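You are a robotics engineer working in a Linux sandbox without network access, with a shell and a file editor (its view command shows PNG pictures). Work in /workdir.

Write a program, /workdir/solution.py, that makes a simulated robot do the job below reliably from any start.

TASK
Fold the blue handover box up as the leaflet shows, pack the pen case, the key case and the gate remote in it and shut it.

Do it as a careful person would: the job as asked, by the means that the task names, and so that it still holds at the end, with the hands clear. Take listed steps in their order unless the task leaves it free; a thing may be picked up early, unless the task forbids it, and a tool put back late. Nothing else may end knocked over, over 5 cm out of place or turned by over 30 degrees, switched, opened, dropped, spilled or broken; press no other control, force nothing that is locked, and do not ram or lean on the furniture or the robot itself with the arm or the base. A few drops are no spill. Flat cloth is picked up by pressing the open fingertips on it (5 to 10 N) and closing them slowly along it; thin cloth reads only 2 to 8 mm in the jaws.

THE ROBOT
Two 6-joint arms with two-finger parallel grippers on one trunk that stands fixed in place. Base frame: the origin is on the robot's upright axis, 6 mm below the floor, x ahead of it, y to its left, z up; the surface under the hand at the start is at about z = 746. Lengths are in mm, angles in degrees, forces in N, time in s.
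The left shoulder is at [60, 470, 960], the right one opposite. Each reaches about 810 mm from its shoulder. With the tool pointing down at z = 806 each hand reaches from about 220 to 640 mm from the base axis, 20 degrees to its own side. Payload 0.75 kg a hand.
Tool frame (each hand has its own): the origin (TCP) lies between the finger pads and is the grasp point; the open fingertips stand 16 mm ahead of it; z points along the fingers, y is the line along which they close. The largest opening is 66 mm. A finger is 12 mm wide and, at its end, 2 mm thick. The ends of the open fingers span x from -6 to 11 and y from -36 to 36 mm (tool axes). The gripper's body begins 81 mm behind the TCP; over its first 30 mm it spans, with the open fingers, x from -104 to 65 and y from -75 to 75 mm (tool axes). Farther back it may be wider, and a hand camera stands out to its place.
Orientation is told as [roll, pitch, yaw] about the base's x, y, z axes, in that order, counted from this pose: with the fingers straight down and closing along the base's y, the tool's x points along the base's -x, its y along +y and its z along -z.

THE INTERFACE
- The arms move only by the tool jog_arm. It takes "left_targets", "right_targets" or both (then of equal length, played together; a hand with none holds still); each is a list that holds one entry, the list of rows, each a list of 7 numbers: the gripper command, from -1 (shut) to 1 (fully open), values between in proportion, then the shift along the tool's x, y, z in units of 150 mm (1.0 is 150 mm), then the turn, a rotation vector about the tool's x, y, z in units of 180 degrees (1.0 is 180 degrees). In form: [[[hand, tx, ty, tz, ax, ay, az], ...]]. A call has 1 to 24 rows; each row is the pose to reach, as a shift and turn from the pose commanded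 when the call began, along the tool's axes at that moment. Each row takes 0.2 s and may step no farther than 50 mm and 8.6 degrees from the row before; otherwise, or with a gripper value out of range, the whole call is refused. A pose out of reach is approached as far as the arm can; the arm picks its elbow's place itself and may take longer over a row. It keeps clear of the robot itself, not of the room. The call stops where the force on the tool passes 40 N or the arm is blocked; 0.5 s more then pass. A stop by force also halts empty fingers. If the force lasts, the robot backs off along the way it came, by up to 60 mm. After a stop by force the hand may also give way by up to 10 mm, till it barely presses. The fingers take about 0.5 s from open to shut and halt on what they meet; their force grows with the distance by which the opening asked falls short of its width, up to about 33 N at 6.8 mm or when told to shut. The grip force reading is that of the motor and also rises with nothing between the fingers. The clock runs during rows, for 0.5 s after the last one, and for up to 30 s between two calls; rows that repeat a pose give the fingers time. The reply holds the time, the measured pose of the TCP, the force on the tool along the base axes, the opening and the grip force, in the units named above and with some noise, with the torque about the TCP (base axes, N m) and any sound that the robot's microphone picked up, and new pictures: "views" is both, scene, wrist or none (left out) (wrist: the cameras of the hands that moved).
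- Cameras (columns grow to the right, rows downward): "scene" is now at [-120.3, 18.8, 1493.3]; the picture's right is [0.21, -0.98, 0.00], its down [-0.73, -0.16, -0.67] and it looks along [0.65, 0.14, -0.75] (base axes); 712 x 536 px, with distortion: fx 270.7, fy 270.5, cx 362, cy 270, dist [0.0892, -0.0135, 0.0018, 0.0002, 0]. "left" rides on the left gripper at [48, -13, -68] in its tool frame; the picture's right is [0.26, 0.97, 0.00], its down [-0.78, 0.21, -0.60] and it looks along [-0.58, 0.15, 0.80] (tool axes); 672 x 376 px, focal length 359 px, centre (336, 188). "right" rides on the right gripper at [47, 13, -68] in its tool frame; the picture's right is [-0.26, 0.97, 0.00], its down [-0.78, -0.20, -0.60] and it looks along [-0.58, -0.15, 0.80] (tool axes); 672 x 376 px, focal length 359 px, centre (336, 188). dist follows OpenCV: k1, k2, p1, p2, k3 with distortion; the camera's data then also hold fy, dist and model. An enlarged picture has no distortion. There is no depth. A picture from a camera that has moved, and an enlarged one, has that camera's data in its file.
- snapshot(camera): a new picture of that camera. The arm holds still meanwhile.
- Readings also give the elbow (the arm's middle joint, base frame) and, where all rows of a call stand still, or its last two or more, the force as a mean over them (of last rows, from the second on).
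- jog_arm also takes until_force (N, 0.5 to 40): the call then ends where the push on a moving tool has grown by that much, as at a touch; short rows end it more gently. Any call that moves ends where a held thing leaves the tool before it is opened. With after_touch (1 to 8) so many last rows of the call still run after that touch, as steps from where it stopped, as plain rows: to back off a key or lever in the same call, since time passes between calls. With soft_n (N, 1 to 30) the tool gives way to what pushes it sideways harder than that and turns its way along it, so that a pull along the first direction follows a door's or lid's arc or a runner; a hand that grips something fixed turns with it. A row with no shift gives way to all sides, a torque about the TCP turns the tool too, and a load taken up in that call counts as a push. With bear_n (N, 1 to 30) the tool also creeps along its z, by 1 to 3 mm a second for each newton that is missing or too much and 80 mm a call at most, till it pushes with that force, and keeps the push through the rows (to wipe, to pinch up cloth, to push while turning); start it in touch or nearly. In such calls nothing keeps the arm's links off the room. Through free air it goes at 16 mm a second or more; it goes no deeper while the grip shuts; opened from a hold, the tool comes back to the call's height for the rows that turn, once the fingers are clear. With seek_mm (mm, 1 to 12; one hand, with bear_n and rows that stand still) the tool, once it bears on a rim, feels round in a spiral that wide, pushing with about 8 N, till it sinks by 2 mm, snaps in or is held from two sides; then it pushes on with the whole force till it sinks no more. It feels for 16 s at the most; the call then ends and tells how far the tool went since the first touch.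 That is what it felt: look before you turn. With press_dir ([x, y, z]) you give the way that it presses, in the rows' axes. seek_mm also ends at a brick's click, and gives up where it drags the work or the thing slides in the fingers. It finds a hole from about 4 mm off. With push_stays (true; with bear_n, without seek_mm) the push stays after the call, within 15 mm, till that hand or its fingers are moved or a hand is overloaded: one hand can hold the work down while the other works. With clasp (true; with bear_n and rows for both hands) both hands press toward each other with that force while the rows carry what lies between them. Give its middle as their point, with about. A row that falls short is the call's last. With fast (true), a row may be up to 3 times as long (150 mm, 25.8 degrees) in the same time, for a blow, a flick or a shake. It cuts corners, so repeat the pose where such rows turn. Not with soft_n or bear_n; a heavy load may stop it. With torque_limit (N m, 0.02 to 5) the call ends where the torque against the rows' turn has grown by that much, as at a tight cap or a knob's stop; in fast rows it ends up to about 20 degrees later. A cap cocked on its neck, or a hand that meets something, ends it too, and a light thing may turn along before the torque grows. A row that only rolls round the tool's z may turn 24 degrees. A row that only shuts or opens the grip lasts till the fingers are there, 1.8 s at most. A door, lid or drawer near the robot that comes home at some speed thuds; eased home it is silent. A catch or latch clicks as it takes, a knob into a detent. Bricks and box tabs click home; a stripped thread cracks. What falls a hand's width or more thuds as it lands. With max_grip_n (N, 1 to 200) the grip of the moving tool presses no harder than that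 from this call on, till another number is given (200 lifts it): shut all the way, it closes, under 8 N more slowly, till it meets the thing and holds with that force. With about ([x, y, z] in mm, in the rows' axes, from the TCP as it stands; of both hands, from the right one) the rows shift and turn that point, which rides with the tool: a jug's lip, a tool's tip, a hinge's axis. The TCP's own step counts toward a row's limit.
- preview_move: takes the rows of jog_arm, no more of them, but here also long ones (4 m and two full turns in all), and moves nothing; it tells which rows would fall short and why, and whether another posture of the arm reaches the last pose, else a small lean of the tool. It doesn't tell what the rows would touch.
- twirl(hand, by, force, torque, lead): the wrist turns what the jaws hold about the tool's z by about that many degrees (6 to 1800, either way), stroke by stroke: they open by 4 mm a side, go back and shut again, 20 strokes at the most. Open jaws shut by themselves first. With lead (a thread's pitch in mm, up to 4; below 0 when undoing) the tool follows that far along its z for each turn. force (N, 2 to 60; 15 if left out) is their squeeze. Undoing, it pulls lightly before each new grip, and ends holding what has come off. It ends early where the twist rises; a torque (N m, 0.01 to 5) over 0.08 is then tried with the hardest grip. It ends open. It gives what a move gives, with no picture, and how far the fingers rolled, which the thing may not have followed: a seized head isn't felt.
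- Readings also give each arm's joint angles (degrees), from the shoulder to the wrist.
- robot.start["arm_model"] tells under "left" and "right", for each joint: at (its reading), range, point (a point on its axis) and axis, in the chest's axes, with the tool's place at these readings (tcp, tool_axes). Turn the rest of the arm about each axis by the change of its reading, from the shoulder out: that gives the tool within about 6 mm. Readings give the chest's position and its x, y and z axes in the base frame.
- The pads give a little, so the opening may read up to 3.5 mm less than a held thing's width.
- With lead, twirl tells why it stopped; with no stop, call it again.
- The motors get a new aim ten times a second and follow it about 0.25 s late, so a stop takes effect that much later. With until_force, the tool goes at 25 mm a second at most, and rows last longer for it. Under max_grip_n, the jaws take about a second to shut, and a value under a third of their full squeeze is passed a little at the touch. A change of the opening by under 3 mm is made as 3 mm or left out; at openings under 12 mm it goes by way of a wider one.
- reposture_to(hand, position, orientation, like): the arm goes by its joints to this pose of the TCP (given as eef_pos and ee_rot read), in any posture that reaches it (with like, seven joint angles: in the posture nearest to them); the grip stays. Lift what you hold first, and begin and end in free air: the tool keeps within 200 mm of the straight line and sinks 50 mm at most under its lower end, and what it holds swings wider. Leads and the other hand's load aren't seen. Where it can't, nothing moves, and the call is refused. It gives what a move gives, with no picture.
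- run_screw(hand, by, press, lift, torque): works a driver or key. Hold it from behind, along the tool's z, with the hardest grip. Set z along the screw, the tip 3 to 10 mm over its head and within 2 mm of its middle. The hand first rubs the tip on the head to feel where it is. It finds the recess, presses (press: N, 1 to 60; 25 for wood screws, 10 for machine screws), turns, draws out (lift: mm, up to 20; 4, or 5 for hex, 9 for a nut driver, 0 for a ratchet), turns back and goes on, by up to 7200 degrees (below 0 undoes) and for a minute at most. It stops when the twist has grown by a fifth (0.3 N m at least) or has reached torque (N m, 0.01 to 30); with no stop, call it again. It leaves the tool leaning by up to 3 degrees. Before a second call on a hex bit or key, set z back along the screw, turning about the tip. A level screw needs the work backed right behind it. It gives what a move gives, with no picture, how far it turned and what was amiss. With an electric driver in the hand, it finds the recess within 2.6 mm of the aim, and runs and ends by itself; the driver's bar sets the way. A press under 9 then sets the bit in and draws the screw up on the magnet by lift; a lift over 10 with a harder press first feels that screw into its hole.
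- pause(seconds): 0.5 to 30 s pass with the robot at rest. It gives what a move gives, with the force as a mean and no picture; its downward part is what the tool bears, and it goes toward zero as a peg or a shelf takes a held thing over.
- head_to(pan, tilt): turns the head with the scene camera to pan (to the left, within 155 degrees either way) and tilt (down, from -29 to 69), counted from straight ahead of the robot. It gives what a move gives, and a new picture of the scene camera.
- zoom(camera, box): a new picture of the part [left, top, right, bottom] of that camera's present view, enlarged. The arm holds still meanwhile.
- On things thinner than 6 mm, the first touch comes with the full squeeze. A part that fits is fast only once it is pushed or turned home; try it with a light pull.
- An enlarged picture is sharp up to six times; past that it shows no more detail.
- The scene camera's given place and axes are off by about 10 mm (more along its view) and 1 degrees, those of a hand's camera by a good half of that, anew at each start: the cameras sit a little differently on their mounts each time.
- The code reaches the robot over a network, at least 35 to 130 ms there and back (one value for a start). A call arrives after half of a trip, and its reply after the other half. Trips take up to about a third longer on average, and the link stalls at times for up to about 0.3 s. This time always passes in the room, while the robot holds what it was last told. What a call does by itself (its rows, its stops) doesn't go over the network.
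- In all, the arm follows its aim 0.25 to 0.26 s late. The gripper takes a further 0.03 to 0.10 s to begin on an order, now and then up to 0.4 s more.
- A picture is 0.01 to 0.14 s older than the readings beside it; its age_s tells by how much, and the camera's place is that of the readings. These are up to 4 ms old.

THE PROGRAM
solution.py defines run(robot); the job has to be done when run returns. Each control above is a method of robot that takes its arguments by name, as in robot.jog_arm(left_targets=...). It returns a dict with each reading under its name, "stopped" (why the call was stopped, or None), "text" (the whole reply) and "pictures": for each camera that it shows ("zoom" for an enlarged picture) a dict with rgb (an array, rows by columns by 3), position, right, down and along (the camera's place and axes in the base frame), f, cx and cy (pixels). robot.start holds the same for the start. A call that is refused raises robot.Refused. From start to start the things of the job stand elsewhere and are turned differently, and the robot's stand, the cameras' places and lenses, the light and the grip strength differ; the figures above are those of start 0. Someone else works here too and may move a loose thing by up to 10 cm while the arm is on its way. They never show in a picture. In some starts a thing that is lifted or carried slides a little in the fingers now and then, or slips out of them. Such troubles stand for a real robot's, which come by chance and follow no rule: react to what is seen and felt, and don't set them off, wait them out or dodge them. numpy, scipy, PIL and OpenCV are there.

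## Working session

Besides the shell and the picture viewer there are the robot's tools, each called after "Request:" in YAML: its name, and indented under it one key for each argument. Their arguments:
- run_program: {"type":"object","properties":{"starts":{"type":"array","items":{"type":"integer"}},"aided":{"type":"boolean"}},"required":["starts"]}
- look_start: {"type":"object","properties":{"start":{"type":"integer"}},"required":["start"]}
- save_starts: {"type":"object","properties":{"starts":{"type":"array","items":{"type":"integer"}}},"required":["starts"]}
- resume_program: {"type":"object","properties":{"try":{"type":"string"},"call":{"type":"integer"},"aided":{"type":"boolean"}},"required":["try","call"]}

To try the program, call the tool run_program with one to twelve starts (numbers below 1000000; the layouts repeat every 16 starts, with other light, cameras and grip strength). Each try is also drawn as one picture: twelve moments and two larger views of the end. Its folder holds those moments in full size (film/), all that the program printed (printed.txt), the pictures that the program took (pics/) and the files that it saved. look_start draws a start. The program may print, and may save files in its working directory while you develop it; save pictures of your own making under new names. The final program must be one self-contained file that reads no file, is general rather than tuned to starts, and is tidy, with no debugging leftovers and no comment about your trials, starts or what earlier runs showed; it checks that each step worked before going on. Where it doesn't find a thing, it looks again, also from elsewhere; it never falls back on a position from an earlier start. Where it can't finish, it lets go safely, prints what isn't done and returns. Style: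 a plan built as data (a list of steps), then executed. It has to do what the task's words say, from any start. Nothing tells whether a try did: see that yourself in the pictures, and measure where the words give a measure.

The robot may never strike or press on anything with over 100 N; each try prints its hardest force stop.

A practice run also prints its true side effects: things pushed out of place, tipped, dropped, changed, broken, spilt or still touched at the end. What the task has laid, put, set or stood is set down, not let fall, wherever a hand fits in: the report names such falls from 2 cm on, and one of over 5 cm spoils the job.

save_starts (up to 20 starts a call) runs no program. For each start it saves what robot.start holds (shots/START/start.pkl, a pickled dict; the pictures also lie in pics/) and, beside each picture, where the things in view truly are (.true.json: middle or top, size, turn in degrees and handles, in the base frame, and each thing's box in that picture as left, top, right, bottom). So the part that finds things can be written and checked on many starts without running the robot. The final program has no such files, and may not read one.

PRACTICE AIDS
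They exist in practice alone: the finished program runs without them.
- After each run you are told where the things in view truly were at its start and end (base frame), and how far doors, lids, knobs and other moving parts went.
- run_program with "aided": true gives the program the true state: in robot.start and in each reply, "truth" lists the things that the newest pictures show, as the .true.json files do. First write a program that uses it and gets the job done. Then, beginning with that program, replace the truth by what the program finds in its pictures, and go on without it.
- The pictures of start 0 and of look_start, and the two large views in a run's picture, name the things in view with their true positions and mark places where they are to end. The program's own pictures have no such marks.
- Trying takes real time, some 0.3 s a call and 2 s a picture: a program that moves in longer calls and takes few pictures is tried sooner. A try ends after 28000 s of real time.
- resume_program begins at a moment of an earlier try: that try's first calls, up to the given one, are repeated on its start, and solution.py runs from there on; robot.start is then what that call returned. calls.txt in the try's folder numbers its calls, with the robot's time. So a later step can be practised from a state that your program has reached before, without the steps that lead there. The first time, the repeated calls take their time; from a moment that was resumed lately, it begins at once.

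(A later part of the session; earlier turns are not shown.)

```bash
cd /workdir && cat src/e_cell.py src/f_stroke.py
```

```text
# ---------------------------------------------------------------- the work place

TABLE_GUESS = 742.0
MAT = block((-210, 210), (-210, 210), (0,))
TABLE_ROUND_MAT = block((-232, 400), (-480, 480), (-50, 50))
TRAY_FLOOR = 5.0
TRAY_RIM = [block(xs, ys, (TRAY_FLOOR, 10)) for s in (-1, 1) for xs, ys in (((84 * s, 90 * s), (-105, 105)), ((-90, 90), (99 * s, 105 * s)))]
# What the hands and the box keep clear of. The robot's own plate is given from between its shoulders.
EMPTY_TRAY = block((-90, 90), (-105, 105), (-50, 10))
LOADED_TRAY = np.vstack([EMPTY_TRAY, block((-80, 80), (-80, 80), (25,))])
LEAFLET_STAND = sections((-50, (-25, 300), (-320, 320)), (275, (95, 300), (-320, 320)))
ROBOT_PLATE = block((-80, 122), (-600, 600), (-185, -110))
SHOULDER = block((-75, 75), (-75, 75), (-110, 60))


class Cell:
    """The robot, and what it knows of the things on the table."""

    def __init__(self, robot):
        self.robot = robot
        self.arms = self.left, self.right = Arm(robot, "left"), Arm(robot, "right")
        self.left.partner, self.right.partner = self.right, self.left
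        self.head = robot.start["pictures"]["scene"]
        self.head_pose = camera_pose(self.head)
        self.table = TABLE_GUESS
        self.box = Box(shift((425, 100, TABLE_GUESS)))
        self.table_top = self.tray = self.hold = None
        self.obstacles, self.white, self.sides = {}, {}, [("side", -1), ("side", 1)]
        self.map_robot()

    def plate(self):
        return ROBOT_PLATE + np.mean([arm.shoulder + arm.base for arm in self.arms], axis=0)

    def map_robot(self):
        self.obstacles["plate"] = planes_of(self.plate())
        self.obstacles.update({arm.side: planes_of(SHOULDER + arm.shoulder + arm.base) for arm in self.arms})

    def head_view(self, picture):
        view = View(picture, self.head_pose)
        view.hide(self.left.solids() + self.right.solids() + [self.plate()])
        return view

    def overview(self):
        return self.head_view(self.robot.snapshot(camera="scene")["pictures"]["scene"])

    def close_up(self, points):
        """Enlarged picture from the head that holds all these points."""
        pixels = View(self.head, self.head_pose).project(points)
        size = self.head["rgb"].shape[1::-1]
        corners = np.clip([pixels.min(0) - 7, pixels.max(0) + 8], 0, size)
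        return self.head_view(self.robot.zoom(camera="scene", box=[int(v) for v in corners.ravel()])["pictures"]["zoom"])

    def hand_view(self, arm):
        return View(self.robot.snapshot(camera=arm.side)["pictures"][arm.side], arm.tool @ arm.mount)

    def table_colour(self, views):
        """Colour of the bare table in these pictures of one camera."""
        around = np.vstack([view.from_above(view.rgb, self.box.T[:3, 3] - (150, 500, 0), (200, 70), 5) for view in views]).reshape(-1, 3)
        return np.median(around[(np.ptp(around, axis=1) < 0.33 * around.max(1)) & (around.max(1) > 80)], axis=0)

    def free_arms(self):
        return [arm for arm in self.arms if not self.hold or arm is not self.hold.arm]

    def room(self, points):
        """How far these points, or each set in a stack of them, stay from the things round the box."""
        return np.min([np.full(points.shape[:-2], 99.0)] + [outside(planes, points).min(-1) for planes in self.obstacles.values()], axis=0)

    def go(self, arm, goal, opening, least=30):
        """Swing an arm to goal, as low as the box and the things round it allow, but this far above the table."""
        card = self.box.raised_points()[::3]

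        def gap(height):
            return min(min(arm.clearance(card, T, OPEN) - 12, self.room(np.vstack(arm.hand_parts(T, OPEN))))
                       for T in arm.route(goal, height, 16))

        arm.swing(goal, opening, max(self.table + np.arange(least, 300, 25), key=lambda height: min(8, gap(height)) - height / 50))

    def park(self, *arms):
        """Take arms up and to their own sides, out of the head's view."""
        for arm in arms:
            rest = pose(TOOL_DOWN, arm.shoulder + vec(250, np.sign(arm.shoulder[1]) * 60, 110))
            if norm((rest - arm.target)[:3, 3]) > 60:
                self.go(arm, rest, OPEN, 70)

    def sight_blank(self):
        """Pose of the flat blank as the head sees it."""
        found = find_box(self.overview(), [self.box], 600)
        if found is None:
            raise Trouble("the flat blank is not in view")
        view = self.close_up(apply(found.T, EDGE_POINT))
        view.T = inverse(found.T) @ self.head_pose
        if fit_camera(view) is None:
            raise Trouble("the blank's outline does not fit")
        return self.head_pose @ inverse(view.T)

    def box_view(self, loose):
        spread = self.box.folded({name: angles[0] for name, angles in loose.items()})
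        return self.close_up(apply(self.box.T, np.vstack(self.box.solids() + spread.solids())))

    def glance(self, loose, least=0):
        """Fit the model of the box to a new picture. Returns whether that worked, with so much seen of each loose panel."""
        view = self.box_view(loose)
        box = track(view, self.box, loose)
        seen = Edges(view, box).agree(110) and all(Edges(view, box, carried_by(name)).agree(least, 0.3) for name in loose)
        looked(self, view, box, loose, seen)  #DEV
        if seen:
            self.box = box
        return seen

    def look(self, loose=None):
        """Bring the model of the box up to date: as things are, then with the hands away, then searching all round."""
        loose = loose or {}
        if self.glance(loose, 12):
            return
        self.park(*self.free_arms())
        if self.glance(loose):
            return
        guesses = [self.box.folded({name: np.quantile(angles, share) for name, angles in loose.items()}) for share in (0.1, 0.3, 0.5) if loose]
        self.box = find_box(self.overview(), [self.box] + guesses, 350) or self.box
        if not self.glance(loose):
            raise Trouble("the box does not look as it should")

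    def angle(self, name, low, high):
        """Look, and tell the angle of a crease that may be anywhere in this range."""
        self.look({name: (low, high)})
        return self.box.folds[name]

    def check_box(self):
        """Make sure that the box still lies where it did."""
        view = self.box_view({})
        box = track(view, self.box, {})
        edges, moved = Edges(view, box), norm(pose_vector(inverse(self.box.T) @ box.T))
        looked(self, view, box, None, edges.agree(0) and moved < 3)  #DEV
        if len(edges.points) > 110 and (moved > 3 or not edges.agree(0)):
            raise Trouble("the box was moved")


def find_the_blank(cell):
    """Find the flat blank, and take the table's height and the head's tilt from it."""
    cell.park(*cell.arms)
    for pan, tilt in ((8, 48), (30, 48), (-15, 48)):
        cell.head = cell.robot.head_to(pan=pan, tilt=tilt)["pictures"]["scene"]
        cell.head_pose = camera_pose(cell.head)
        try:
            T = cell.sight_blank()
        except Trouble:
            continue
        cell.box = Box(level(T))
        cell.head_pose = cell.box.T @ inverse(T) @ cell.head_pose
        cell.table = T[2, 3] - CARD / 2
        return
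    raise Trouble("the flat blank was not found")


def map_the_table(cell):
    """Find the mat under the box, the foot of the leaflet's stand behind it, and the tray."""
    cell.park(*cell.free_arms())
    view = cell.close_up(block((210, 800), (-480, 620), (cell.table,)))
    cell.white["scene"] = cell.table_colour([view])
    hue, saturation, brightness = view.colours(cell.white["scene"])
    brown = (hue > 21) & (hue < 50) & (saturation > 0.25)
    pale = ~brown & (view.card < 0.3) & (brightness > 0.65)
    mat_score, mat = outline_fit(view, 1.0 * brown - pale, [MAT], cell.box.at(0, 0, -CARD / 2), 220, 5.0, range(-50, 40, 2), 20)
    tray_score, tray = outline_fit(view, 2.0 * brown - 1, TRAY_RIM, mat[:3, 3], 560, 3.0, range(0, 180, 3), 6)
    print('map', round(mat_score, 2), mat[:2, 3], round(heading(mat[:, 0])), round(tray_score, 2), tray[:2, 3], round(heading(tray[:, 0])))  #DEV
    if mat_score < 0.1 or tray_score < 0.3:
        raise Trouble("the mat or the tray was not found")
    grid = np.insert(np.mgrid[-212:272:4, -208:209:4].T, 2, 0, axis=2)

    def on_mat(image):
        return view.sample(image.astype(np.float32), view.project(apply(mat, grid)), 0)

    def patches(chosen):
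        return grid[binary_opening(chosen, np.ones((3, 3)))]

    # The table's rim is brown too, so the mat's near edge is taken from the mat's own shade.
    own = np.all([np.abs(on_mat(channel) - np.median(on_mat(channel)[on_mat(brown) > 0.9])) < slack
                  for channel, slack in ((hue, 3.5), (saturation, 0.09))], axis=0)
    mat = mat @ shift(X * (208 + patches(own)[:, 0].min(initial=-165)))
    print('mat', mat[:2, 3], round(heading(mat[:, 0])))  #DEV
    beyond = patches(((on_mat(pale) > 0.5) & (grid[..., 0] > 60) | (grid[..., 0] > 210)) & (np.abs(grid[..., 1]) < 195))
    foot, turn = max(((beyond @ spin(Z * turn)[:, 0]).min(), turn) for turn in range(-15, 16))
    print('stand', foot, turn)  #DEV
    cell.tray, cell.table_top = tray, planes_of(apply(mat, TABLE_ROUND_MAT))
    cell.obstacles["tray"] = planes_of(apply(tray, LOADED_TRAY))
    cell.obstacles["stand"] = planes_of(apply(mat @ pose(spin(Z * turn)) @ shift(X * foot), LEAFLET_STAND))


def survey_poses(cell, arm, centre):
    """Varied tool poses from which the hand camera looks at a point."""
    out = unit((centre - arm.shoulder) * (1, 1, 0))
    across = np.cross(Z, out)
    poses = []
    for lean, cant, yaw, distance in ((0, 0, 0, 380), (20, 20, 60, 330), (50, -15, 130, 340), (20, -20, 90, 300),
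                                      (-10, 15, 10, 290), (15, -15, -60, 380), (35, 15, -110, 300)):
        for extra in range(0, 60, 5):
            R = spin(-across * (lean + extra * 0.4)) @ spin(out * cant) @ spin(Z * (heading(out) + yaw)) @ TOOL_DOWN
            sight = R @ unit(arm.mount[:3, 2] - 0.15 * arm.mount[:3, 1])
            T = pose(R, centre - out * extra * 2 - sight * (distance + 3 * extra) - R @ arm.mount[:3, 3])
            T[2, 3] = max(T[2, 3], cell.table + 130, 990 if T[0, 3] < 280 else 0)
            if arm.margin(T) > 8 and cell.room(np.vstack(arm.hand_parts(T, OPEN))) > 40:
                poses.append(T)
                break
    return poses


def calibrate(cell, side):
    """Find the arm's joint offsets and camera mount from pictures of the flat blank."""
    arm = getattr(cell, side)
    shots = []
    cell.look()
    for T in survey_poses(cell, arm, cell.box.at(0, 40, 0)):
        cell.go(arm, T, OPEN, 90)
        shots.append((arm.joints(), cell.hand_view(arm)))
    cell.park(arm)
    cell.check_box()
    cell.white[side] = cell.table_colour([view for _, view in shots])
    arm.mount = mount = fit_mount([view for _, view in shots], arm.mount)
    for _ in range(2):
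        fits = []
        for q, view in shots:
            view.T = inverse(cell.box.T) @ arm.true_pose(q) @ arm.mount
            weight = fit_camera(view)
            if weight is not None:
                fits.append((q, cell.box.T @ view.T, weight))

        def misfit(x):
            arm.offsets, arm.base, arm.mount = x[:6], x[6:9], about(TIP, x[9:], 1) @ mount
            return np.concatenate([x / np.repeat((2.5, 15, 0.2), (6, 3, 3))] + [
                weight @ pose_vector(inverse(T) @ arm.true_pose(q) @ arm.mount) for q, T, weight in fits])

        misses = misfit(least_squares(misfit, np.zeros(12), loss="soft_l1").x)[12:]
    print('calib', side, len(shots), len(fits), arm.offsets, arm.base, np.abs(misses).reshape(-1, 6).max(1))  #DEV
    if len(fits) < 4 or np.median(np.abs(misses)) > 2:
        raise Trouble(f"the {side} hand's pictures of the blank do not agree")
    cell.map_robot()


# ---------------------------------------------------------------- strokes and holds

MOST_STRAIN = 20.0


class Stance:
    """A way to hold the hand in a frame: the jaws close along its x, and the hand leans along its y by pitch.

    A key is (x, z, roll, opening, press, push): where the inner fingertip is, how far the hand is rolled over
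    toward x, the jaws' opening, and the forces down and along x, which may be left out."""

    def __init__(self, frame, pitch=0.0, inner=1, twist=0.0):
        self.frame, self.pitch, self.inner, self.twist = frame, pitch, inner, twist

    def moved(self, T):
        return type(self)(T @ self.frame, self.pitch, self.inner, self.twist)

    def pose(self, x, z, roll, opening, *forces):
        R = spin(Y * roll) @ spin(X * self.pitch * (1 + self.twist * roll / 45)) @ tool_axes(-Z, X * self.inner)
        low_corner = 5 * R[:, 0] * np.sign(self.pitch) * self.inner
        return self.frame @ tool_at(vec(x, 0, z + 1.7 * max(0.0, sin(roll))) + low_corner, R, self.inner, opening)

    def path(self, *keys, spacing=3.01):
        """Goals from the first key through the others, close enough to follow in straight lines."""
        keys, goals = [np.pad(key, (0, 6 - len(key))) for key in keys], []
        for a, b in zip(keys, keys[1:]):
            for key in np.linspace(a, b, 2 + int(np.abs(b - a).max() / spacing))[1:]:
                goals.append(Goal(self.pose(*key), key[3], self.frame[:3, :3] @ vec(key[5], 0, -key[4]), self.inner))
        return goals

    def tip(self, arm):
        return apply(inverse(self.frame), arm.tip(self.inner))

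    def roll(self, arm):
        closing = self.frame[:3, :3].T @ arm.tool[:3, 1] * self.inner
        return heading(vec(closing[0], -closing[2]))


class Pivot(Stance):
    """A stance with the hand upright, in which a key's roll turns it about the inner fingertip instead."""

    def pose(self, x, z, roll, opening, *forces):
        return Stance(self.frame @ pose(spin(Z * roll)), inner=self.inner).pose(x, z, 4, opening)


def astride(angle, reach, opening):
    """Key with the jaws astride a panel that stands at this angle, and their tips this far from its crease."""
    return -reach * cos(angle) + opening / 2 * sin(angle), reach * sin(angle) + opening / 2 * cos(angle) - CARD / 2, angle - 90, opening


def shortfall(margin):
    return np.maximum(0, 10 - margin) ** 2 / 10


class Stroke:
    """A hand's motion through keys at the box, and the stances in which it may be made.

    The first frame, pitch and twist are preferred, and so is a distance from the shoulder within radii.
    The hand comes in along its fingers from back millimetres off. As a grip, it leaves creases at the angles in sets."""

    def __init__(self, cell, arm, frames, keys, pitches=(0,), inners=(1, -1), twists=(0,), radii=(0, 999), back=0, kind=Stance, sets=()):
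        self.cell, self.arm, self.keys, self.radii, self.back, self.sets = cell, arm, keys, radii, shift(-Z * back), dict(sets)
        self.stances = [kind(*choice) for choice in itertools.product(frames, pitches, inners, twists)]
        self.poses = np.array([[way.pose(*keys[0]) @ self.back] + [way.pose(*key) for key in keys] for way in self.stances])
        hand = np.vstack([part[:8] for part in arm.hand_parts(np.eye(4), keys[0][3])])
        self.corners = np.hstack([apply(self.poses[:, index], hand) for index in (0, -1)]
                                 + [apply(self.poses[:, index], hand[16:]) for index in (1, (len(keys) + 1) // 2)])
        self.bias = np.array([abs(way.pitch - pitches[0]) / 40 + abs(way.twist - twists[0]) + norm((way.frame - frames[0])[:3, 3]) / 25
                              for way in self.stances])
        # A stretched arm meters forces badly.
        self.elbow_share = 0.3 if max(norm(key[4:]) for key in keys) > 8 else 0.7

    def strains(self, places):
        """How awkward each stance is with the box at each of these places."""
        poses = places[:, None, None] @ self.poses
        q = self.arm.solve(poses)
        margin = np.minimum((q - JOINT_LOW) * (1, 1, 1, 1, 2, 1), JOINT_HIGH - q).min((2, 3))
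        margin = np.minimum(margin, self.elbow_share * (q[..., 2].min(2) - JOINT_LOW[2]))
        radius = np.hypot(*(poses[:, :, 1, :2, 3] - self.arm.shoulder[:2]).T).T
        strain = self.bias + shortfall(margin) + ((radius - np.clip(radius, *self.radii)) / 25) ** 2
        strain += 100 * (np.abs(np.diff(q, axis=2)) > 120).any((2, 3))
        place, way = np.nonzero(strain < MOST_STRAIN)
        strain[place, way] += shortfall(self.cell.room(apply(places[place], self.corners[way])) - 5)
        return strain

    def easiest(self):
        strains = self.strains(self.cell.box.T[None])[0]
        if strains.min() > MOST_STRAIN:
            raise Trouble(f"the {self.arm.side} hand cannot get at the box")
        return np.argmin(strains + 0.002 * np.abs(self.arm.solve(self.cell.box.T @ self.poses[:, 0]) - self.arm.aim).sum(1))

    def begin(self, way=None):
        """Bring the hand to the first key, and return its stance in the room."""
        way = self.easiest() if way is None else way
        stance = self.stances[way].moved(self.cell.box.T)
        print('  stroke', self.arm.side, stance.pitch, stance.inner, stance.twist, self.strains(self.cell.box.T[None])[0, way].round(1))  #DEV
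        approach(self.cell, self.arm, stance.pose(*self.keys[0]), self.keys[0][3], self.back)
        return stance


def approach(cell, arm, T, opening, back=np.eye(4)):
    """Bring a hand to a pose at the box; after a long way, see first that the box is still there."""
    if arm.astray or norm(pose_vector(inverse(T) @ arm.target)) > 25:
        cell.go(arm, arm.raised(T @ back, cell.table + 62), opening)
        if not cell.hold:
            cell.check_box()
    arm.move(T, opening)
    arm.settle()


class Hold:
    """A hand's hold on the box: a grip on a wall, or fingertips pressed on the floor."""

    def __init__(self, stroke, way=None):
        self.cell, self.arm, self.stroke, self.opening = stroke.cell, stroke.arm, stroke, stroke.keys[0][3]
        self.way = stroke.easiest() if way is None else way
        self.cell.park(self.arm.partner)
        self.arm.follow(stroke.begin(self.way).path(*stroke.keys))
        self.cell.hold = self
        if self.opening:
            self.arm.settle(2.5, 2)
            clamp(self.arm)
            self.cell.box = self.cell.box.folded(stroke.sets)
        self.down = shift(Z * (self.arm.tool - self.arm.target)[2, 3]) @ self.arm.target

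    def carry(self, places):
        self.cell.park(self.arm.partner)
        grip = inverse(self.cell.box.T) @ self.down
        self.down = places[-1] @ grip
        if self.opening:
            goals = [Goal(shift(Z * 4) @ T @ grip, 0) for T in places] + [Goal(self.down, 0)]
        else:
            goals = [Goal(T @ grip, 0, 2 * unit((T - last)[:3, 3]) - 10 * Z) for last, T in zip(places, places[1:])]
        self.arm.follow(goals)
        self.arm.settle(3)
        self.cell.box.T = places[-1]

    def lift(self, height, tilt):
        self.arm.move(shift(Z * height) @ about(self.arm.tip(), self.cell.box.T[:3, 0], tilt) @ self.down, pace=5, turn=1)

    def press(self, force):
        self.arm.follow([Goal(self.down, 0, force)] * 3, pace=4, turn=1)

    def release(self):
        self.cell.hold = None
        self.arm.unload()
        if self.opening:
            self.arm.jaws(self.opening, 3)
            self.arm.withdraw(60)
        else:
            self.arm.follow([Goal(shift(Z * height) @ self.arm.target, 0) for height in (2, 5, 10, 65)])


def clamp(arm, most=12):
    arm.jaws(0, 4, max_grip_n=200)
    note(CELL[0], 'clamp', arm)  #DEV
    if not 1 < arm.opening < most:
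        raise Trouble(f"the {arm.side} hand missed the card")


def floor_press(cell, roll=0):
    keys = [(44, 8, roll, 0), (44, 2, roll, 0), (44, 0, roll, 0), (44, 0, roll, 0, 10)]
    return Stroke(cell, cell.left, [cell.box.crease("back", 5)], keys, (0, -15, 15))


def side_grip(cell, s):
    """A grip that also sets the side upright."""
    name, keys = ("side", s), [(15, 70, 0, 44), (16, 23, 0, 44), astride(94, 23, 44)]
    return Stroke(cell, cell.left, [cell.box.crease(name, -10)], keys, s * vec(20, 8, 32, 42), sets={name: max(88, cell.box.folds[name])})


def left_hold(cell):
    """The left hand's way to move the box: by a side that stands, or else by dragging the flat blank."""
    standing = [s for s in (-1, 1) if cell.box.folds["side", s] > 58]
    return side_grip(cell, standing[0]) if standing else floor_press(cell)


def front_grip(cell):
    return Stroke(cell, cell.right, [cell.box.crease("front", -10)], [(17.5, 62, 0, 28), (17.5, 14, 0, 28)], (-30, -20, -40, -48), (1,))


# Places of the box are searched on a grid of x, y and yaw; a step of it counts as much as this strain.
GRID_STEP = vec(15, 15, 10)
STEP_COST = 0.15 * np.linalg.norm(np.mgrid[-1:2, -1:2, -1:2], axis=0)


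def places_around(T, turns):
    """Grid of poses with this one in its middle."""
    x, y, yaw = (np.mgrid[-13:14, -20:21, -turns:turns + 1].T * GRID_STEP).T
    places = np.zeros(x.shape + (4, 4)) + [T @ pose(spin(Z * turn)) for turn in yaw[0, 0]]
    places[..., :2, 3] += np.stack([x, y], axis=-1)
    return places


def travel_costs(passable):
    """Cost of the cheapest way from the middle of a grid to each of its cells."""
    costs = np.full(passable.shape, np.inf)
    costs.flat[costs.size // 2] = 0 if passable.flat[costs.size // 2] else np.inf
    while True:
        spread = np.where(passable, grey_erosion(costs, structure=-STEP_COST, mode="nearest"), np.inf)
        if (spread == costs).all():
            return costs
        costs = spread


def cheapest_way(costs, end):
    """The cells from the middle of a grid to this one."""
    padded, cells = np.pad(costs, 1, constant_values=np.inf), [end]
    while costs[cells[0]] > 0:
        around = padded[tuple(slice(i, i + 3) for i in cells[0])] + 0.99 * STEP_COST
        cells.insert(0, tuple(np.add(cells[0], np.unravel_index(around.argmin(), around.shape)) - 1))
    return tuple(np.transpose(cells))


def plan_move(cell, grip, strokes, bound):
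    """The grip's stance and the places along the way to where strain and travel add up to least, if that is under bound."""
    grid = places_around(cell.box.T, 20 if grip.keys[0][3] else 0)
    places, middle = grid.reshape(-1, 4, 4), grid[..., 0, 0].size // 2
    overhang = outside(cell.table_top, apply(places, cell.box.solids()[0])).max(1)
    chosen = np.flatnonzero(overhang <= max(0, overhang[middle]))
    room = np.full(len(places), -99.0)
    room[chosen] = cell.room(apply(places[chosen], cell.box.rim()[::9]))
    chosen = np.flatnonzero(room >= min(12, room[middle] - 1))
    gripping = np.full((len(places), len(grip.stances)), np.inf)
    gripping[chosen] = grip.strains(places[chosen])
    ways = [cell.hold.way] if cell.hold else range(len(grip.stances))
    costs = [travel_costs(gripping[:, way].reshape(grid.shape[:3]) < max(8, min(MOST_STRAIN, gripping[middle, way] + 1))) for way in ways]
    totals = np.array([cost.ravel() + gripping[:, way] + gripping[middle, way] / 2 for way, cost in zip(ways, costs)]) + shortfall(room - 10)
    order, best = np.argsort(totals.min(0)), None
    for chosen in np.array_split(order, len(order) // 400):
        sums = totals[:, chosen].min(0)
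        if sums[0] >= bound:
            break
        sums += sum(stroke.strains(places[chosen]).min(1) for stroke in strokes)
        if sums.min() < bound:
            bound, best = sums.min(), chosen[sums.argmin()]
    if best is None:
        return None, []
    index = totals[:, best].argmin()
    print('  plan', round(bound, 1), places[best][:2, 3].round(), round(heading(places[best][:, 0])), [round(float(s.strains(places[[best]]).min()), 1) for s in (grip, *strokes)])  #DEV
    return ways[index], grid[cheapest_way(costs[index], np.unravel_index(best, grid.shape[:3]))]


def hold_for(cell, grip, *strokes):
    """Take hold of the box by this grip, and bring it to where these strokes come easily."""
    way, places = plan_move(cell, cell.hold.stroke if cell.hold else grip, strokes, 3 * MOST_STRAIN)
    hold = cell.hold or Hold(grip, way)
    if len(places) > 1:
        hold.carry(places)
    cell.look()
    return hold


def place_for(cell, grip, *strokes, bearable=1.0):
    """Leave the box lying free where these strokes come easily. Returns whether a hand had to be laid on it."""
    strain = sum(stroke.strains(cell.box.T[None]).min() for stroke in strokes)
    if strain > bearable:
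        way, places = plan_move(cell, cell.hold.stroke if cell.hold else grip, strokes, strain - bearable * (not cell.hold))
        if len(places) > 1:
            (cell.hold or Hold(grip, way)).carry(places)
    if not cell.hold:
        return False
    cell.hold.release()
    cell.look()
    return True
```

```bash
cd /workdir && cat src/b_arm.py src/c_box.py
```

```text
# ---------------------------------------------------------------- arms

class Trouble(Exception):
    """A step did not work."""


OPEN = 66.0
TIP = vec(4.7, 0.0, 16.0)
JOINT_LOW = vec(-170, -100, 24, -170, 12, -170)
JOINT_HIGH = vec(170, 67, 170, 170, 122, 170)
# A joint rests short of its command by these weights of [weight, way, way * |load|], in degrees.
LAG_GUESS = np.array([[0, 0.15, 0], [-0.155, 0.25, 0.08], [-0.13, 0.15, 0.13],
                      [-0.3, 0.15, 0], [-0.3, 0.25, 0], [0, 0.2, 0]])
LAG_DOUBT = np.array([[0.01, 0.03, 0.01], [0.04, 0.1, 0.03], [0.05, 0.1, 0.04],
                      [0.2, 0.04, 0.05], [0.2, 0.04, 0.05], [0.01, 0.04, 0.01]])
# Degrees by which each joint gives under one newton metre.
GIVE = vec(0.95, 0.216, 0.22, 3.0, 0.7, 3.0)
# The robot stops at a force reading of 40 N, which includes the joints' friction.
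FORCE_CEILING = 32.0


def fingertip(finger, opening):
    """End of one finger's pad (finger is +1 or -1, or 0 for the middle) in the tool frame."""
    return TIP + Y * finger * opening / 2


def tool_at(point, R, finger=0, opening=0.0):
    """Tool pose with orientation R that puts a fingertip at point."""
    return pose(R, point - R @ fingertip(finger, opening))


# A finger, with y counted from its pad; then the rail, the body and the cameras of a hand.
FINGER = sections((16, (-0.25, 9.73), (0.03, 1.72)), (-16, (-11.58, 16.12), (3.07, 15.6)),
                  (-46, (-23, 23), (6, 23)), (-72, (-23, 23), (8.5, 26)))
BODY = [sections((-72, (-22, 22), (-75, 75)), (-100, (-22, 22), (-75, 75))),
        sections((-90, (-40, 40), (-40, 40)), (-230, (-40, 40), (-40, 40))),
        sections((-100, (-106, -30), (-23, 23)), (-145, (-106, -30), (-23, 23))),
        sections((-64, (40, 69), (-26, 0)), (-92, (40, 69), (-26, 0)))]
FINGER_PLANES, BODY_PLANES = planes_of(FINGER), [planes_of(part) for part in BODY]


class Goal:
    """A tool pose and opening, and the force that one of the fingertips is to exert there."""

    def __init__(self, T, opening, force=(0, 0, 0), finger=0):
        self.T, self.opening = T, opening
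        self.wrench = np.concatenate([force, np.cross(T[:3, :3] @ fingertip(finger, opening), force)])


class Arm:
    """One arm: its kinematics, the errors of its readings, and the lag of its soft joints."""

    def __init__(self, robot, side):
        self.robot, self.side, self.partner = robot, side, None
        model = robot.start["arm_model"][side]
        points = np.array(model["point"]) + robot.start["chest position"]
        self.shoulder = points[1]
        upper = points[3] - points[1]
        self.upper = norm(upper)
        self.crook = heading(vec(upper[2], upper @ unit(np.cross(model["axis"][1], Z)))) - model["at"][1]
        self.fore = norm(points[5] - points[3])
        self.hand = norm(np.subtract(model["tcp"], model["point"][5]))
        self.offsets, self.base = np.zeros(6), np.zeros(3)
        self.reply = robot.start
        self.command = pose(squared(np.transpose(model["tool_axes"])), np.add(model["tcp"], robot.start["chest position"]))
        self.mount = inverse(self.command) @ camera_pose(robot.start["pictures"][side])
        self.signs = np.sign((self.links(self.angles(self.command))[1] * np.delete(model["axis"], 2, axis=0)).sum(1))
        self.aim = self.joints()
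        self.way, self.lead, self.trim, self.wrench = np.zeros((4, 6))
        self.grip, self.astray, self.clicks = OPEN, True, 0
        self.lag = LAG_GUESS.copy()
        self.lag_cov = np.array([np.diag(d ** 2) for d in LAG_DOUBT])

    def links(self, q):
        """Points and axes of the joints, and the tool pose, as the motors reckon them."""
        turn = spin(Z * q[0])
        elbow = self.shoulder + turn @ spin(Y * (q[1] + self.crook)) @ Z * self.upper
        fore = turn @ spin(Y * (q[1] + q[2])) @ spin(Z * q[3])
        wrist = elbow + fore[:, 2] * self.fore
        R = fore @ spin(Y * q[4]) @ spin(Z * q[5])
        points = np.array([self.shoulder, self.shoulder, elbow, wrist, wrist, wrist])
        axes = np.array([Z, turn[:, 1], turn[:, 1], fore[:, 2], fore[:, 1], R[:, 2]])
        return points, axes, pose(R, wrist + R[:, 2] * self.hand)

    def angles(self, T):
        """Inverse of links, for a pose or a stack of poses."""
        reach = T[..., :3, 3] - T[..., :3, 2] * self.hand - self.shoulder
        waist, out, up = np.arctan2(reach[..., 1], reach[..., 0]), np.hypot(reach[..., 0], reach[..., 1]), reach[..., 2]
        bend = np.arccos(np.clip((out ** 2 + up ** 2 - self.upper ** 2 - self.fore ** 2) / (2 * self.upper * self.fore), -1, 1))
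        lean = np.arctan2(out, up) - np.arctan2(self.fore * np.sin(bend), self.upper + self.fore * np.cos(bend))
        xy = (T[..., 0, :3] + 1j * T[..., 1, :3]) * np.exp(-1j * waist)[..., None]
        zx = (T[..., 2, :3] + 1j * xy.real) * np.exp(-1j * (lean + bend))[..., None]
        x, y, z = zx.imag, xy.imag, zx.real
        wrist = np.arctan2(y[..., 2], x[..., 2]), np.arccos(np.clip(z[..., 2], -1, 1)), np.arctan2(z[..., 1], -z[..., 0])
        return np.degrees(np.stack([waist, lean, bend, *wrist], axis=-1)) + self.crook * vec(0, -1, 1, 0, 0, 0)

    def load(self, q):
        """Rough torque of the arm's own weight on each joint, in N m."""
        points, axes, T = self.links(q)
        weights = [(1, 7.8, 0.3 * points[1] + 0.7 * points[2]), (2, 7.2, 0.38 * points[2] + 0.62 * points[3]),
                   (5, 7.2, apply(T, (-8, 0, -108)))]
        torque = np.zeros(6)
        for last, newtons, centre in weights:
            torque[:last + 1] += (np.cross(centre - points, -Z * newtons) * axes).sum(1)[:last + 1] / 1000
        return torque

    def joints(self):
        """The joint readings, made finer by the reading of the tool's place."""
        q = self.signs * np.delete(self.reply[self.side + "_joint angles"], 2)
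        points, axes, T = self.links(q)
        J = np.radians(np.cross(axes, T[:3, 3] - points))
        return q + J @ np.linalg.solve(J.T @ J + 6 * np.eye(3), self.reply[self.side + "_eef_pos"] - T[:3, 3])

    def reposture(self, T):
        """Go to a pose by the joints; afterwards the commanded pose is known exactly."""
        turn = Rotation.from_matrix(T[:3, :3] @ TOOL_DOWN).as_euler("xyz", degrees=True)
        like = np.insert(self.signs * self.angles(T), 2, 0)
        self.hear(self.robot.reposture_to(hand=self.side, position=T[:3, 3].tolist(), orientation=turn.tolist(), like=like.tolist()))
        self.command, self.aim = T, self.joints()
        self.way, self.trim, self.wrench = np.zeros((3, 6))
        self.lead, self.astray = self.angles(T) - self.aim, False

    def true_pose(self, q):
        return shift(self.base) @ self.links(q + self.offsets)[2]

    def solve(self, T):
        return self.angles(shift(-self.base) @ T) - self.offsets

    def margin(self, T):
        """Degrees by which the joints stay inside their range at this pose, or at each of a stack of poses."""
        q = self.solve(T)
        return np.minimum(q - JOINT_LOW, JOINT_HIGH - q).min(-1)

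    def clearance(self, points, T, opening=None):
        """How far the hand stays from these points at this pose; without an opening, the fingers do not count."""
        local = apply(inverse(T), points) * (1, np.sign(self.shoulder[1]), 1)
        gaps = [outside(planes, local) for planes in BODY_PLANES]
        if opening is not None:
            gaps.append(outside(FINGER_PLANES, np.column_stack([local[:, 0], np.abs(local[:, 1]) - opening / 2, local[:, 2]])))
        return np.min(gaps, initial=99.0)

    def hand_parts(self, T, opening):
        """Corners of the convex parts of the hand at this pose, the two fingers first."""
        fingers = [(FINGER + Y * opening / 2) * (1, finger, 1) for finger in (1, -1)]
        return [apply(T, part * (1, np.sign(self.shoulder[1]), 1)) for part in fingers + BODY]

    def solids(self):
        """Corners of the convex parts of the hand and the arm as they stand."""
        joints = self.links(self.joints() + self.offsets)[0] + self.base
        return self.hand_parts(self.tool, self.opening) + [rounded(joints[1:3], 42), rounded(joints[2:4], 42)]

    @property
    def tool(self):
        return self.true_pose(self.joints())

    @property
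    def target(self):
        return self.true_pose(self.aim)

    @property
    def opening(self):
        return self.reply[self.side + "_opening"]

    @property
    def force(self):
        return np.array(self.reply[self.side + "_contact_force"])

    def tip(self, finger=0):
        return apply(self.tool, fingertip(finger, self.opening))

    def compliance(self, way):
        """Millimetres by which the tool gives in this direction under one newton."""
        points, axes, T = self.links(self.aim)
        return np.radians(GIVE) @ (np.cross(axes, T[:3, 3] - points) @ way) ** 2 / 1000

    def lag_terms(self, q, effort=0.0):
        weight = self.load(q)
        return np.stack([weight, self.way, self.way * np.abs(weight - effort)], axis=1)

    def learn_lag(self):
        """Refine the lag model from where a move through free air came to rest."""
        q = self.joints()
        terms, lags = self.lag_terms(q), self.angles(self.command) - q
        for j in np.flatnonzero(np.abs(self.way) > 0.99):
            gain = self.lag_cov[j] @ terms[j] / (terms[j] @ self.lag_cov[j] @ terms[j] + 0.12 ** 2)
            self.lag[j] += gain * np.clip(lags[j] - self.lag[j] @ terms[j], -0.6, 0.6)
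            self.lag_cov[j] -= np.outer(gain, terms[j] @ self.lag_cov[j])

    def steps_along(self, goals, pace, turn):
        """Joint angles, opening and wrench, row by row, along straight lines through goals."""
        steps, T, grip, wrench = [], self.target, self.grip, self.wrench
        for goal in goals:
            if self.margin(goal.T) < min(-5, self.margin(T) - 1):
                raise Trouble(f"the {self.side} arm cannot reach its next pose")
            move = pose_vector(inverse(T) @ goal.T)
            count = max(1, int(np.ceil(max(norm(move[:3]) / pace, norm(move[3:]) / turn))))
            for share in np.arange(1, count + 1) / count:
                steps.append((self.solve(blend(T, goal.T, share)), grip + (goal.opening - grip) * share,
                              wrench + (goal.wrench - wrench) * share))
            T, grip, wrench = goal.T, goal.opening, goal.wrench
        return steps

    def advance(self, step):
        """Move the commanded pose on by a row, ahead of the joints by their lag and give. Returns the lead still owed."""
        q, self.grip, self.wrench = step
        self.way, self.aim = np.clip(self.way + (q - self.aim) / 0.08, -1, 1), q
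        points, axes, T = self.links(q)
        levers = np.hstack([np.cross(axes, T[:3, 3] - points), axes]) / 1000
        effort = levers @ self.wrench
        lags = self.lag * self.lag_terms(q, effort)
        friction = lags[:, 1:].sum(1)
        felt = np.linalg.lstsq(levers, friction / GIVE, rcond=0.01)[0][:3]
        share = max([0.0] + [s for s in np.linspace(0, 1, 11) if norm(self.wrench[:3] + s * felt) < FORCE_CEILING])
        lead = lags[:, 0] + share * friction + GIVE * effort + self.trim
        self.lead = self.lead + (lead - self.lead) / max(1.0, np.abs(lead - self.lead).max() / 0.8)
        self.command = self.links(q + self.lead)[2]
        return np.abs(lead - self.lead).max()

    def recover(self):
        """After a stop, reckon the commanded pose from the force on the tool."""
        self.aim, self.astray = self.joints(), True
        self.way, self.trim, self.wrench = np.zeros((3, 6))
        points, axes, T = self.links(self.aim)
        effort = -np.cross(axes, T[:3, 3] - points) @ self.force / 1000 - axes @ self.reply[self.side + "_torque"]
        self.lead = (self.lag[:, 0] * self.load(self.aim) + GIVE * effort) * (1, 1, 1, 0, 0, 0)
        self.command = self.links(self.aim + self.lead)[2]

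    def resume(self):
        """Take up again the push that a stop of the other arm has cancelled."""
        step = self.aim, self.grip, self.wrench
        self.recover()
        if step[2].any():
            self.play([step] * 2)

    def hear(self, reply):
        self.reply = self.partner.reply = reply
        self.clicks += str(reply.get("heard")).count("click")

    def hold(self, seconds):
        self.hear(self.robot.pause(seconds=seconds))

    def play(self, steps, **options):
        """Run steps. A stop is trouble, unless something has merely left the jaws."""
        steps = list(steps)
        while steps:
            rows, sent, origin = [], [], inverse(self.command)
            length = 24 if len(steps) > 32 or len(steps) < 23 else len(steps) - 9
            while steps and len(rows) < length:
                sent.append(steps[0])
                if self.advance(steps[0]) < 0.01 or len(steps) > 1:
                    steps.pop(0)
                move = pose_vector(origin @ self.command)
                rows.append([float(np.clip(2 * self.grip / OPEN - 1, -1, 1)), *(move[:3] / 150).tolist(), *(move[3:] / 180).tolist()])
            self.hear(self.robot.jog_arm(**{self.side + "_targets": [rows]}, **options))
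            servo_log(self, options)  #DEV
            if self.reply["stopped"] or re.search("commanded pose|out of reach", self.reply["text"]):
                slip = re.search(r"row (\d+).*left the tool", self.reply["text"])
                self.recover()
                if not slip:
                    self.partner.recover()
                    raise Trouble(f"the {self.side} arm was stopped")
                self.partner.resume()
                steps = sent[min(int(slip[1]), len(sent)) - 1:] + steps

    def follow(self, goals, pace=8.0, turn=4.0, **options):
        self.play(self.steps_along(goals, pace, turn), **options)

    def move(self, T, opening=None, pace=8.0, turn=4.0, **options):
        self.follow([Goal(T, self.grip if opening is None else opening)], pace, turn, **options)

    def jaws(self, opening, rows=2, **options):
        self.play([(self.aim, opening, self.wrench)] * rows, **options)

    def raised(self, T, height):
        """The pose lifted till the whole hand is at this height or more, and eased where the arm cannot reach that."""
        q = self.solve(T)
        T = shift(Z * max(0.0, height - np.vstack(self.hand_parts(T, OPEN))[:, 2].min())) @ T
        while self.solve(T)[2] < JOINT_LOW[2]:
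            T = shift(-3 * unit((T[:3, 3] - T[:3, 2] * self.hand - self.shoulder) * (1, 1, 0))) @ T
        return self.true_pose(np.clip(q + wrap(self.solve(T) - q), JOINT_LOW - 2, JOINT_HIGH + 2))

    def route(self, goal, height, count):
        """Poses from above where the hand is to above goal, with the joints turning evenly."""
        ends = [self.solve(self.raised(T, height)) for T in (self.target, goal)]
        return [self.raised(self.true_pose(q), height) for q in np.linspace(*ends, count + 1)]

    def swing(self, goal, opening, height):
        """Go to goal through free air, with the whole hand at this height or more on the way."""
        if self.margin(goal) < -5:
            raise Trouble(f"the {self.side} arm cannot reach its next pose")
        self.trim, self.wrench = np.zeros((2, 6))
        if self.astray or np.abs(self.aim - self.joints()).max() > 40:
            self.move(self.raised(self.target, height + 10), pace=15)
            self.reposture(self.links(self.aim)[2])
        fine = self.route(goal, height, 20)
        moves = [pose_vector(inverse(a) @ b) for a, b in zip(fine, fine[1:])]
        count = 1 + int(20 * max(max(norm(m[:3]) / 36, norm(m[3:]) / 6.5) for m in moves))
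        steps = self.steps_along([Goal(fine[0], self.grip)], 25, 6)
        steps += [(self.solve(T), grip, self.wrench)
                  for T, grip in zip(self.route(goal, height, count), np.linspace(self.grip, opening, count + 1))][1:]
        count = 2 + int(norm(pose_vector(inverse(goal) @ fine[-1]) * (1, 1, 1, 5, 5, 5)) / 16)
        steps += [(self.solve(blend(fine[-1], goal, sin(90 * share))), opening, self.wrench) for share in np.arange(1, count + 1) / count]
        self.play(steps + steps[-1:])
        self.learn_lag()

    def ease(self, *shares):
        """Lessen the push without moving."""
        self.play([(self.aim, self.grip, self.wrench * share) for share in shares])

    def unload(self):
        """Take the push off the fingertips where they are, so that nothing jerks when they leave."""
        if self.wrench[2] < -18:
            self.ease(0.8, 0.65)
        here = self.tool
        self.follow([Goal(here, self.grip, Z * self.wrench[2] * share) for share in (0.8, 0.8, 0.3, 0.3, 0, 0)])

    def withdraw(self, distance, opening=None):
        """Draw the hand back along its fingers."""
        self.move(self.raised(self.target @ shift(-Z * distance), 0), opening, pace=12)

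    def settle(self, within=1.5, tries=4):
        """Lean on the command till the tool is within so many millimetres of its target."""
        for _ in range(tries):
            miss = pose_vector(inverse(self.target) @ self.tool)
            print('   settle', self.side, miss) if VERBOSE else 0  #DEV
            if norm(miss[:3]) < within and norm(miss[3:]) < within / 2:
                return
            short = self.aim - self.joints()
            against = short * self.way < -0.08
            self.way = np.where(against, np.sign(short) * 0.5, self.way)
            self.trim = self.trim + np.where(against, 0, np.clip(short, -2, 2))
            self.jaws(self.grip, rows=1)


# ---------------------------------------------------------------- the box
# Box frame: origin in the middle of the floor panel, y toward the lid, z up.

CARD = 3.0
SIDE_X, WALL_Y, EAR_Y, WING_X = 94.0, 79.0, 75.5, 89.7
SIDE_H, WALL_H, TOP_W, INNER_H, LID_L, WING_H, FLAP_H = 50.8, 51.5, 6.7, 48.6, 147.9, 42.8, 42.8


def mirrored(half):
    return half + [(-x, y) for x, y in reversed(half)]


def blank_panels():
    """name: (parent, a point on the crease, the crease's axis, outline), all on the flat blank."""
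    panels = {
        "floor": (None, None, None, mirrored([(94, -79), (94, 79)])),
        "front": ("floor", (0, -79), -X, mirrored([(95.7, -130.5), (95.7, -79)])),
        "top": ("front", (0, -130.5), -X, mirrored([(90.8, -137.2), (91, -130.5)])),
        "inner": ("top", (0, -137.2), -X, mirrored([(33.8, -185.8), (36.2, -188.8), (67.3, -188.8),
                                                    (69.4, -185.8), (88.2, -185.8), (90.8, -137.2)])),
        "back": ("floor", (0, 79), X, mirrored([(94.3, 79), (94.3, 130.5)])),
        "lid": ("back", (0, 130.5), X, mirrored([(90, 130.5), (90, 278.4)])),
        "flap": ("lid", (0, 278.4), X, mirrored([(84.9, 278.4), (73.2, 321.2)])),
    }
    for s in (-1, 1):
        def outline(*points):
            return [(s * x, y) for x, y in points][::s]

        panels["side", s] = ("floor", (s * SIDE_X, 0), -s * Y, outline((94, -75.7), (144.8, -75.7), (144.8, 75.7), (94, 75.7)))
        panels["front ear", s] = (("side", s), (0, -EAR_Y), -X,
                                  outline((97, -75.5), (97, -135.5), (133, -135.5), (142.9, -115.3), (142.9, -75.5)))
        panels["back ear", s] = (("side", s), (0, EAR_Y), X,
                                 outline((142.9, 75.5), (142.9, 114.2), (133, 134), (97, 134), (97, 75.5)))
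        panels["wing", s] = ("lid", (s * WING_X, 0), -s * Y,
                             outline((90, 136.6), (98, 138.4), (106.2, 143.8), (114.5, 152.6), (122.9, 165.1),
                                     (132.5, 183.3), (132.5, 254.9), (90, 271.6)))
    return panels


PANELS = blank_panels()
NAMES = list(PANELS)
OUTLINES = [np.array(p[3], np.float32) for p in PANELS.values()]
SLOTS = [np.array([(s * 33.5, -74.9), (s * 33.5, -70.3), (s * 70, -70.3), (s * 70, -74.9)][::s], np.float32) for s in (-1, 1)]


def panel_map():
    """Which panel lies at each half millimetre of the flat blank (-1 for none)."""
    chart = np.full((1200, 800), -1, np.int32)
    for index, outline in list(enumerate(OUTLINES)) + [(-1, slot) for slot in SLOTS]:
        cv2.fillPoly(chart, [np.round((outline + 200) * 2).astype(np.int32)], index)
    return chart


PANEL_MAP = panel_map()


def panel_at(points):
    cells = np.clip(np.round((points[..., :2] + 200) * 2), 0, (799, 1199)).astype(int)
    return PANEL_MAP[cells[..., 1], cells[..., 0]]


def edge_samples():
    """Samples along the outlines: panel, whether the card is cut there, place, and outward direction."""
    samples = []
    for index, outline in list(enumerate(OUTLINES)) + [(0, slot) for slot in SLOTS]:
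        for a, b in zip(outline, np.roll(outline, -1, axis=0)):
            count = int(norm(b - a) / 3)
            out = unit(vec(b[1] - a[1], a[0] - b[0]))
            for share in (np.arange(count) + 0.5) / max(count, 1):
                point = a + (b - a) * share
                samples.append((index, panel_at(point + out) < 0, *point, 0, *out, 0))
    samples = np.array(samples)
    return samples[:, 0].astype(int), samples[:, 1] > 0, samples[:, 2:5], samples[:, 5:]


EDGE_PANEL, EDGE_CUT, EDGE_POINT, EDGE_OUT = edge_samples()


def face_points(outline):
    """Points all over a panel, its rim included."""
    rim = [np.linspace(a, b, 2 + int(norm(b - a) / 3)) for a, b in zip(outline, np.roll(outline, -1, axis=0))]
    grid = np.mgrid[-150:150:4, -190:324:4].reshape(2, -1).T.astype(float)
    inside = grid[[cv2.pointPolygonTest(outline, tuple(point), False) > 0 for point in grid]]
    return np.pad(np.vstack(rim + [inside]), ((0, 0), (0, 1)))


FACE_POINTS = [face_points(outline) for outline in OUTLINES]


def carried_by(name):
    """Indices of the panels that move with this panel's crease."""
    return [NAMES.index(name)] + [i for child in NAMES if PANELS[child][0] == name for i in carried_by(child)]


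class Box:
    """Pose of the box and the angles of its creases."""

    def __init__(self, T, folds=None):
        self.T = T
        self.folds = dict(folds or dict.fromkeys(NAMES[1:], 0.0))

    def folded(self, changes):
        return Box(self.T, {**self.folds, **changes})

    def at(self, x, y, z):
        return apply(self.T, (x, y, z))

    def frames(self):
        """For each panel, the pose that takes flat blank coordinates to the room."""
        frames = {"floor": self.T}
        for name in NAMES[1:]:
            parent, point, axis, _ = PANELS[name]
            frames[name] = frames[parent] @ about(vec(*point, 0), axis, self.folds[name])
        return frames

    def crease(self, name, along=0.0):
        """Frame at a crease, in the box's frame: on the parent panel's inner face, x toward that panel, y along the crease."""
        parent, point, axis, _ = PANELS[name]
        flat = pose(np.stack([np.cross(axis, Z), axis, Z], axis=1), vec(*point, CARD / 2) + np.abs(axis) * along)
        return inverse(self.T) @ self.frames()[parent] @ flat

    def solids(self):
        """Corners of each panel in the box's frame."""
        frames = Box(np.eye(4), self.folds).frames().values()
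        return [apply(T, np.pad(outline, ((0, 0), (0, 1)))) for T, outline in zip(frames, OUTLINES)]

    def rim(self):
        """Points along the cut edges, in the box's frame."""
        frames = np.array(list(Box(np.eye(4), self.folds).frames().values()))[EDGE_PANEL]
        return apply(frames, EDGE_POINT[:, None])[EDGE_CUT, 0]

    def points(self, without=()):
        """Points all over the card, but for the panels with these indices."""
        return np.vstack([apply(T, FACE_POINTS[index]) for index, T in enumerate(self.frames().values()) if index not in without])

    def raised_points(self, without=()):
        """Points all over the card that stands up from the table."""
        points = self.points(without)
        return points[points[:, 2] > self.T[2, 3] + 2.5]

    def cast(self, eye, rays):
        """First panel that each ray from eye meets (-1 for none), and how many ray lengths away."""
        panel, depth = np.full(len(rays), -1), np.full(len(rays), np.inf)
        for index, T in enumerate(self.frames().values()):
            origin, way = apply(inverse(T), eye), rays @ T[:3, :3]
            along = (np.sign(origin[2]) * CARD / 2 - origin[2]) / (way[:, 2] + 1e-9)
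            hit = (along > 0) & (along < depth) & (panel_at(origin + way * along[:, None]) == index)
            panel[hit], depth[hit] = index, along[hit]
        return panel, depth
```

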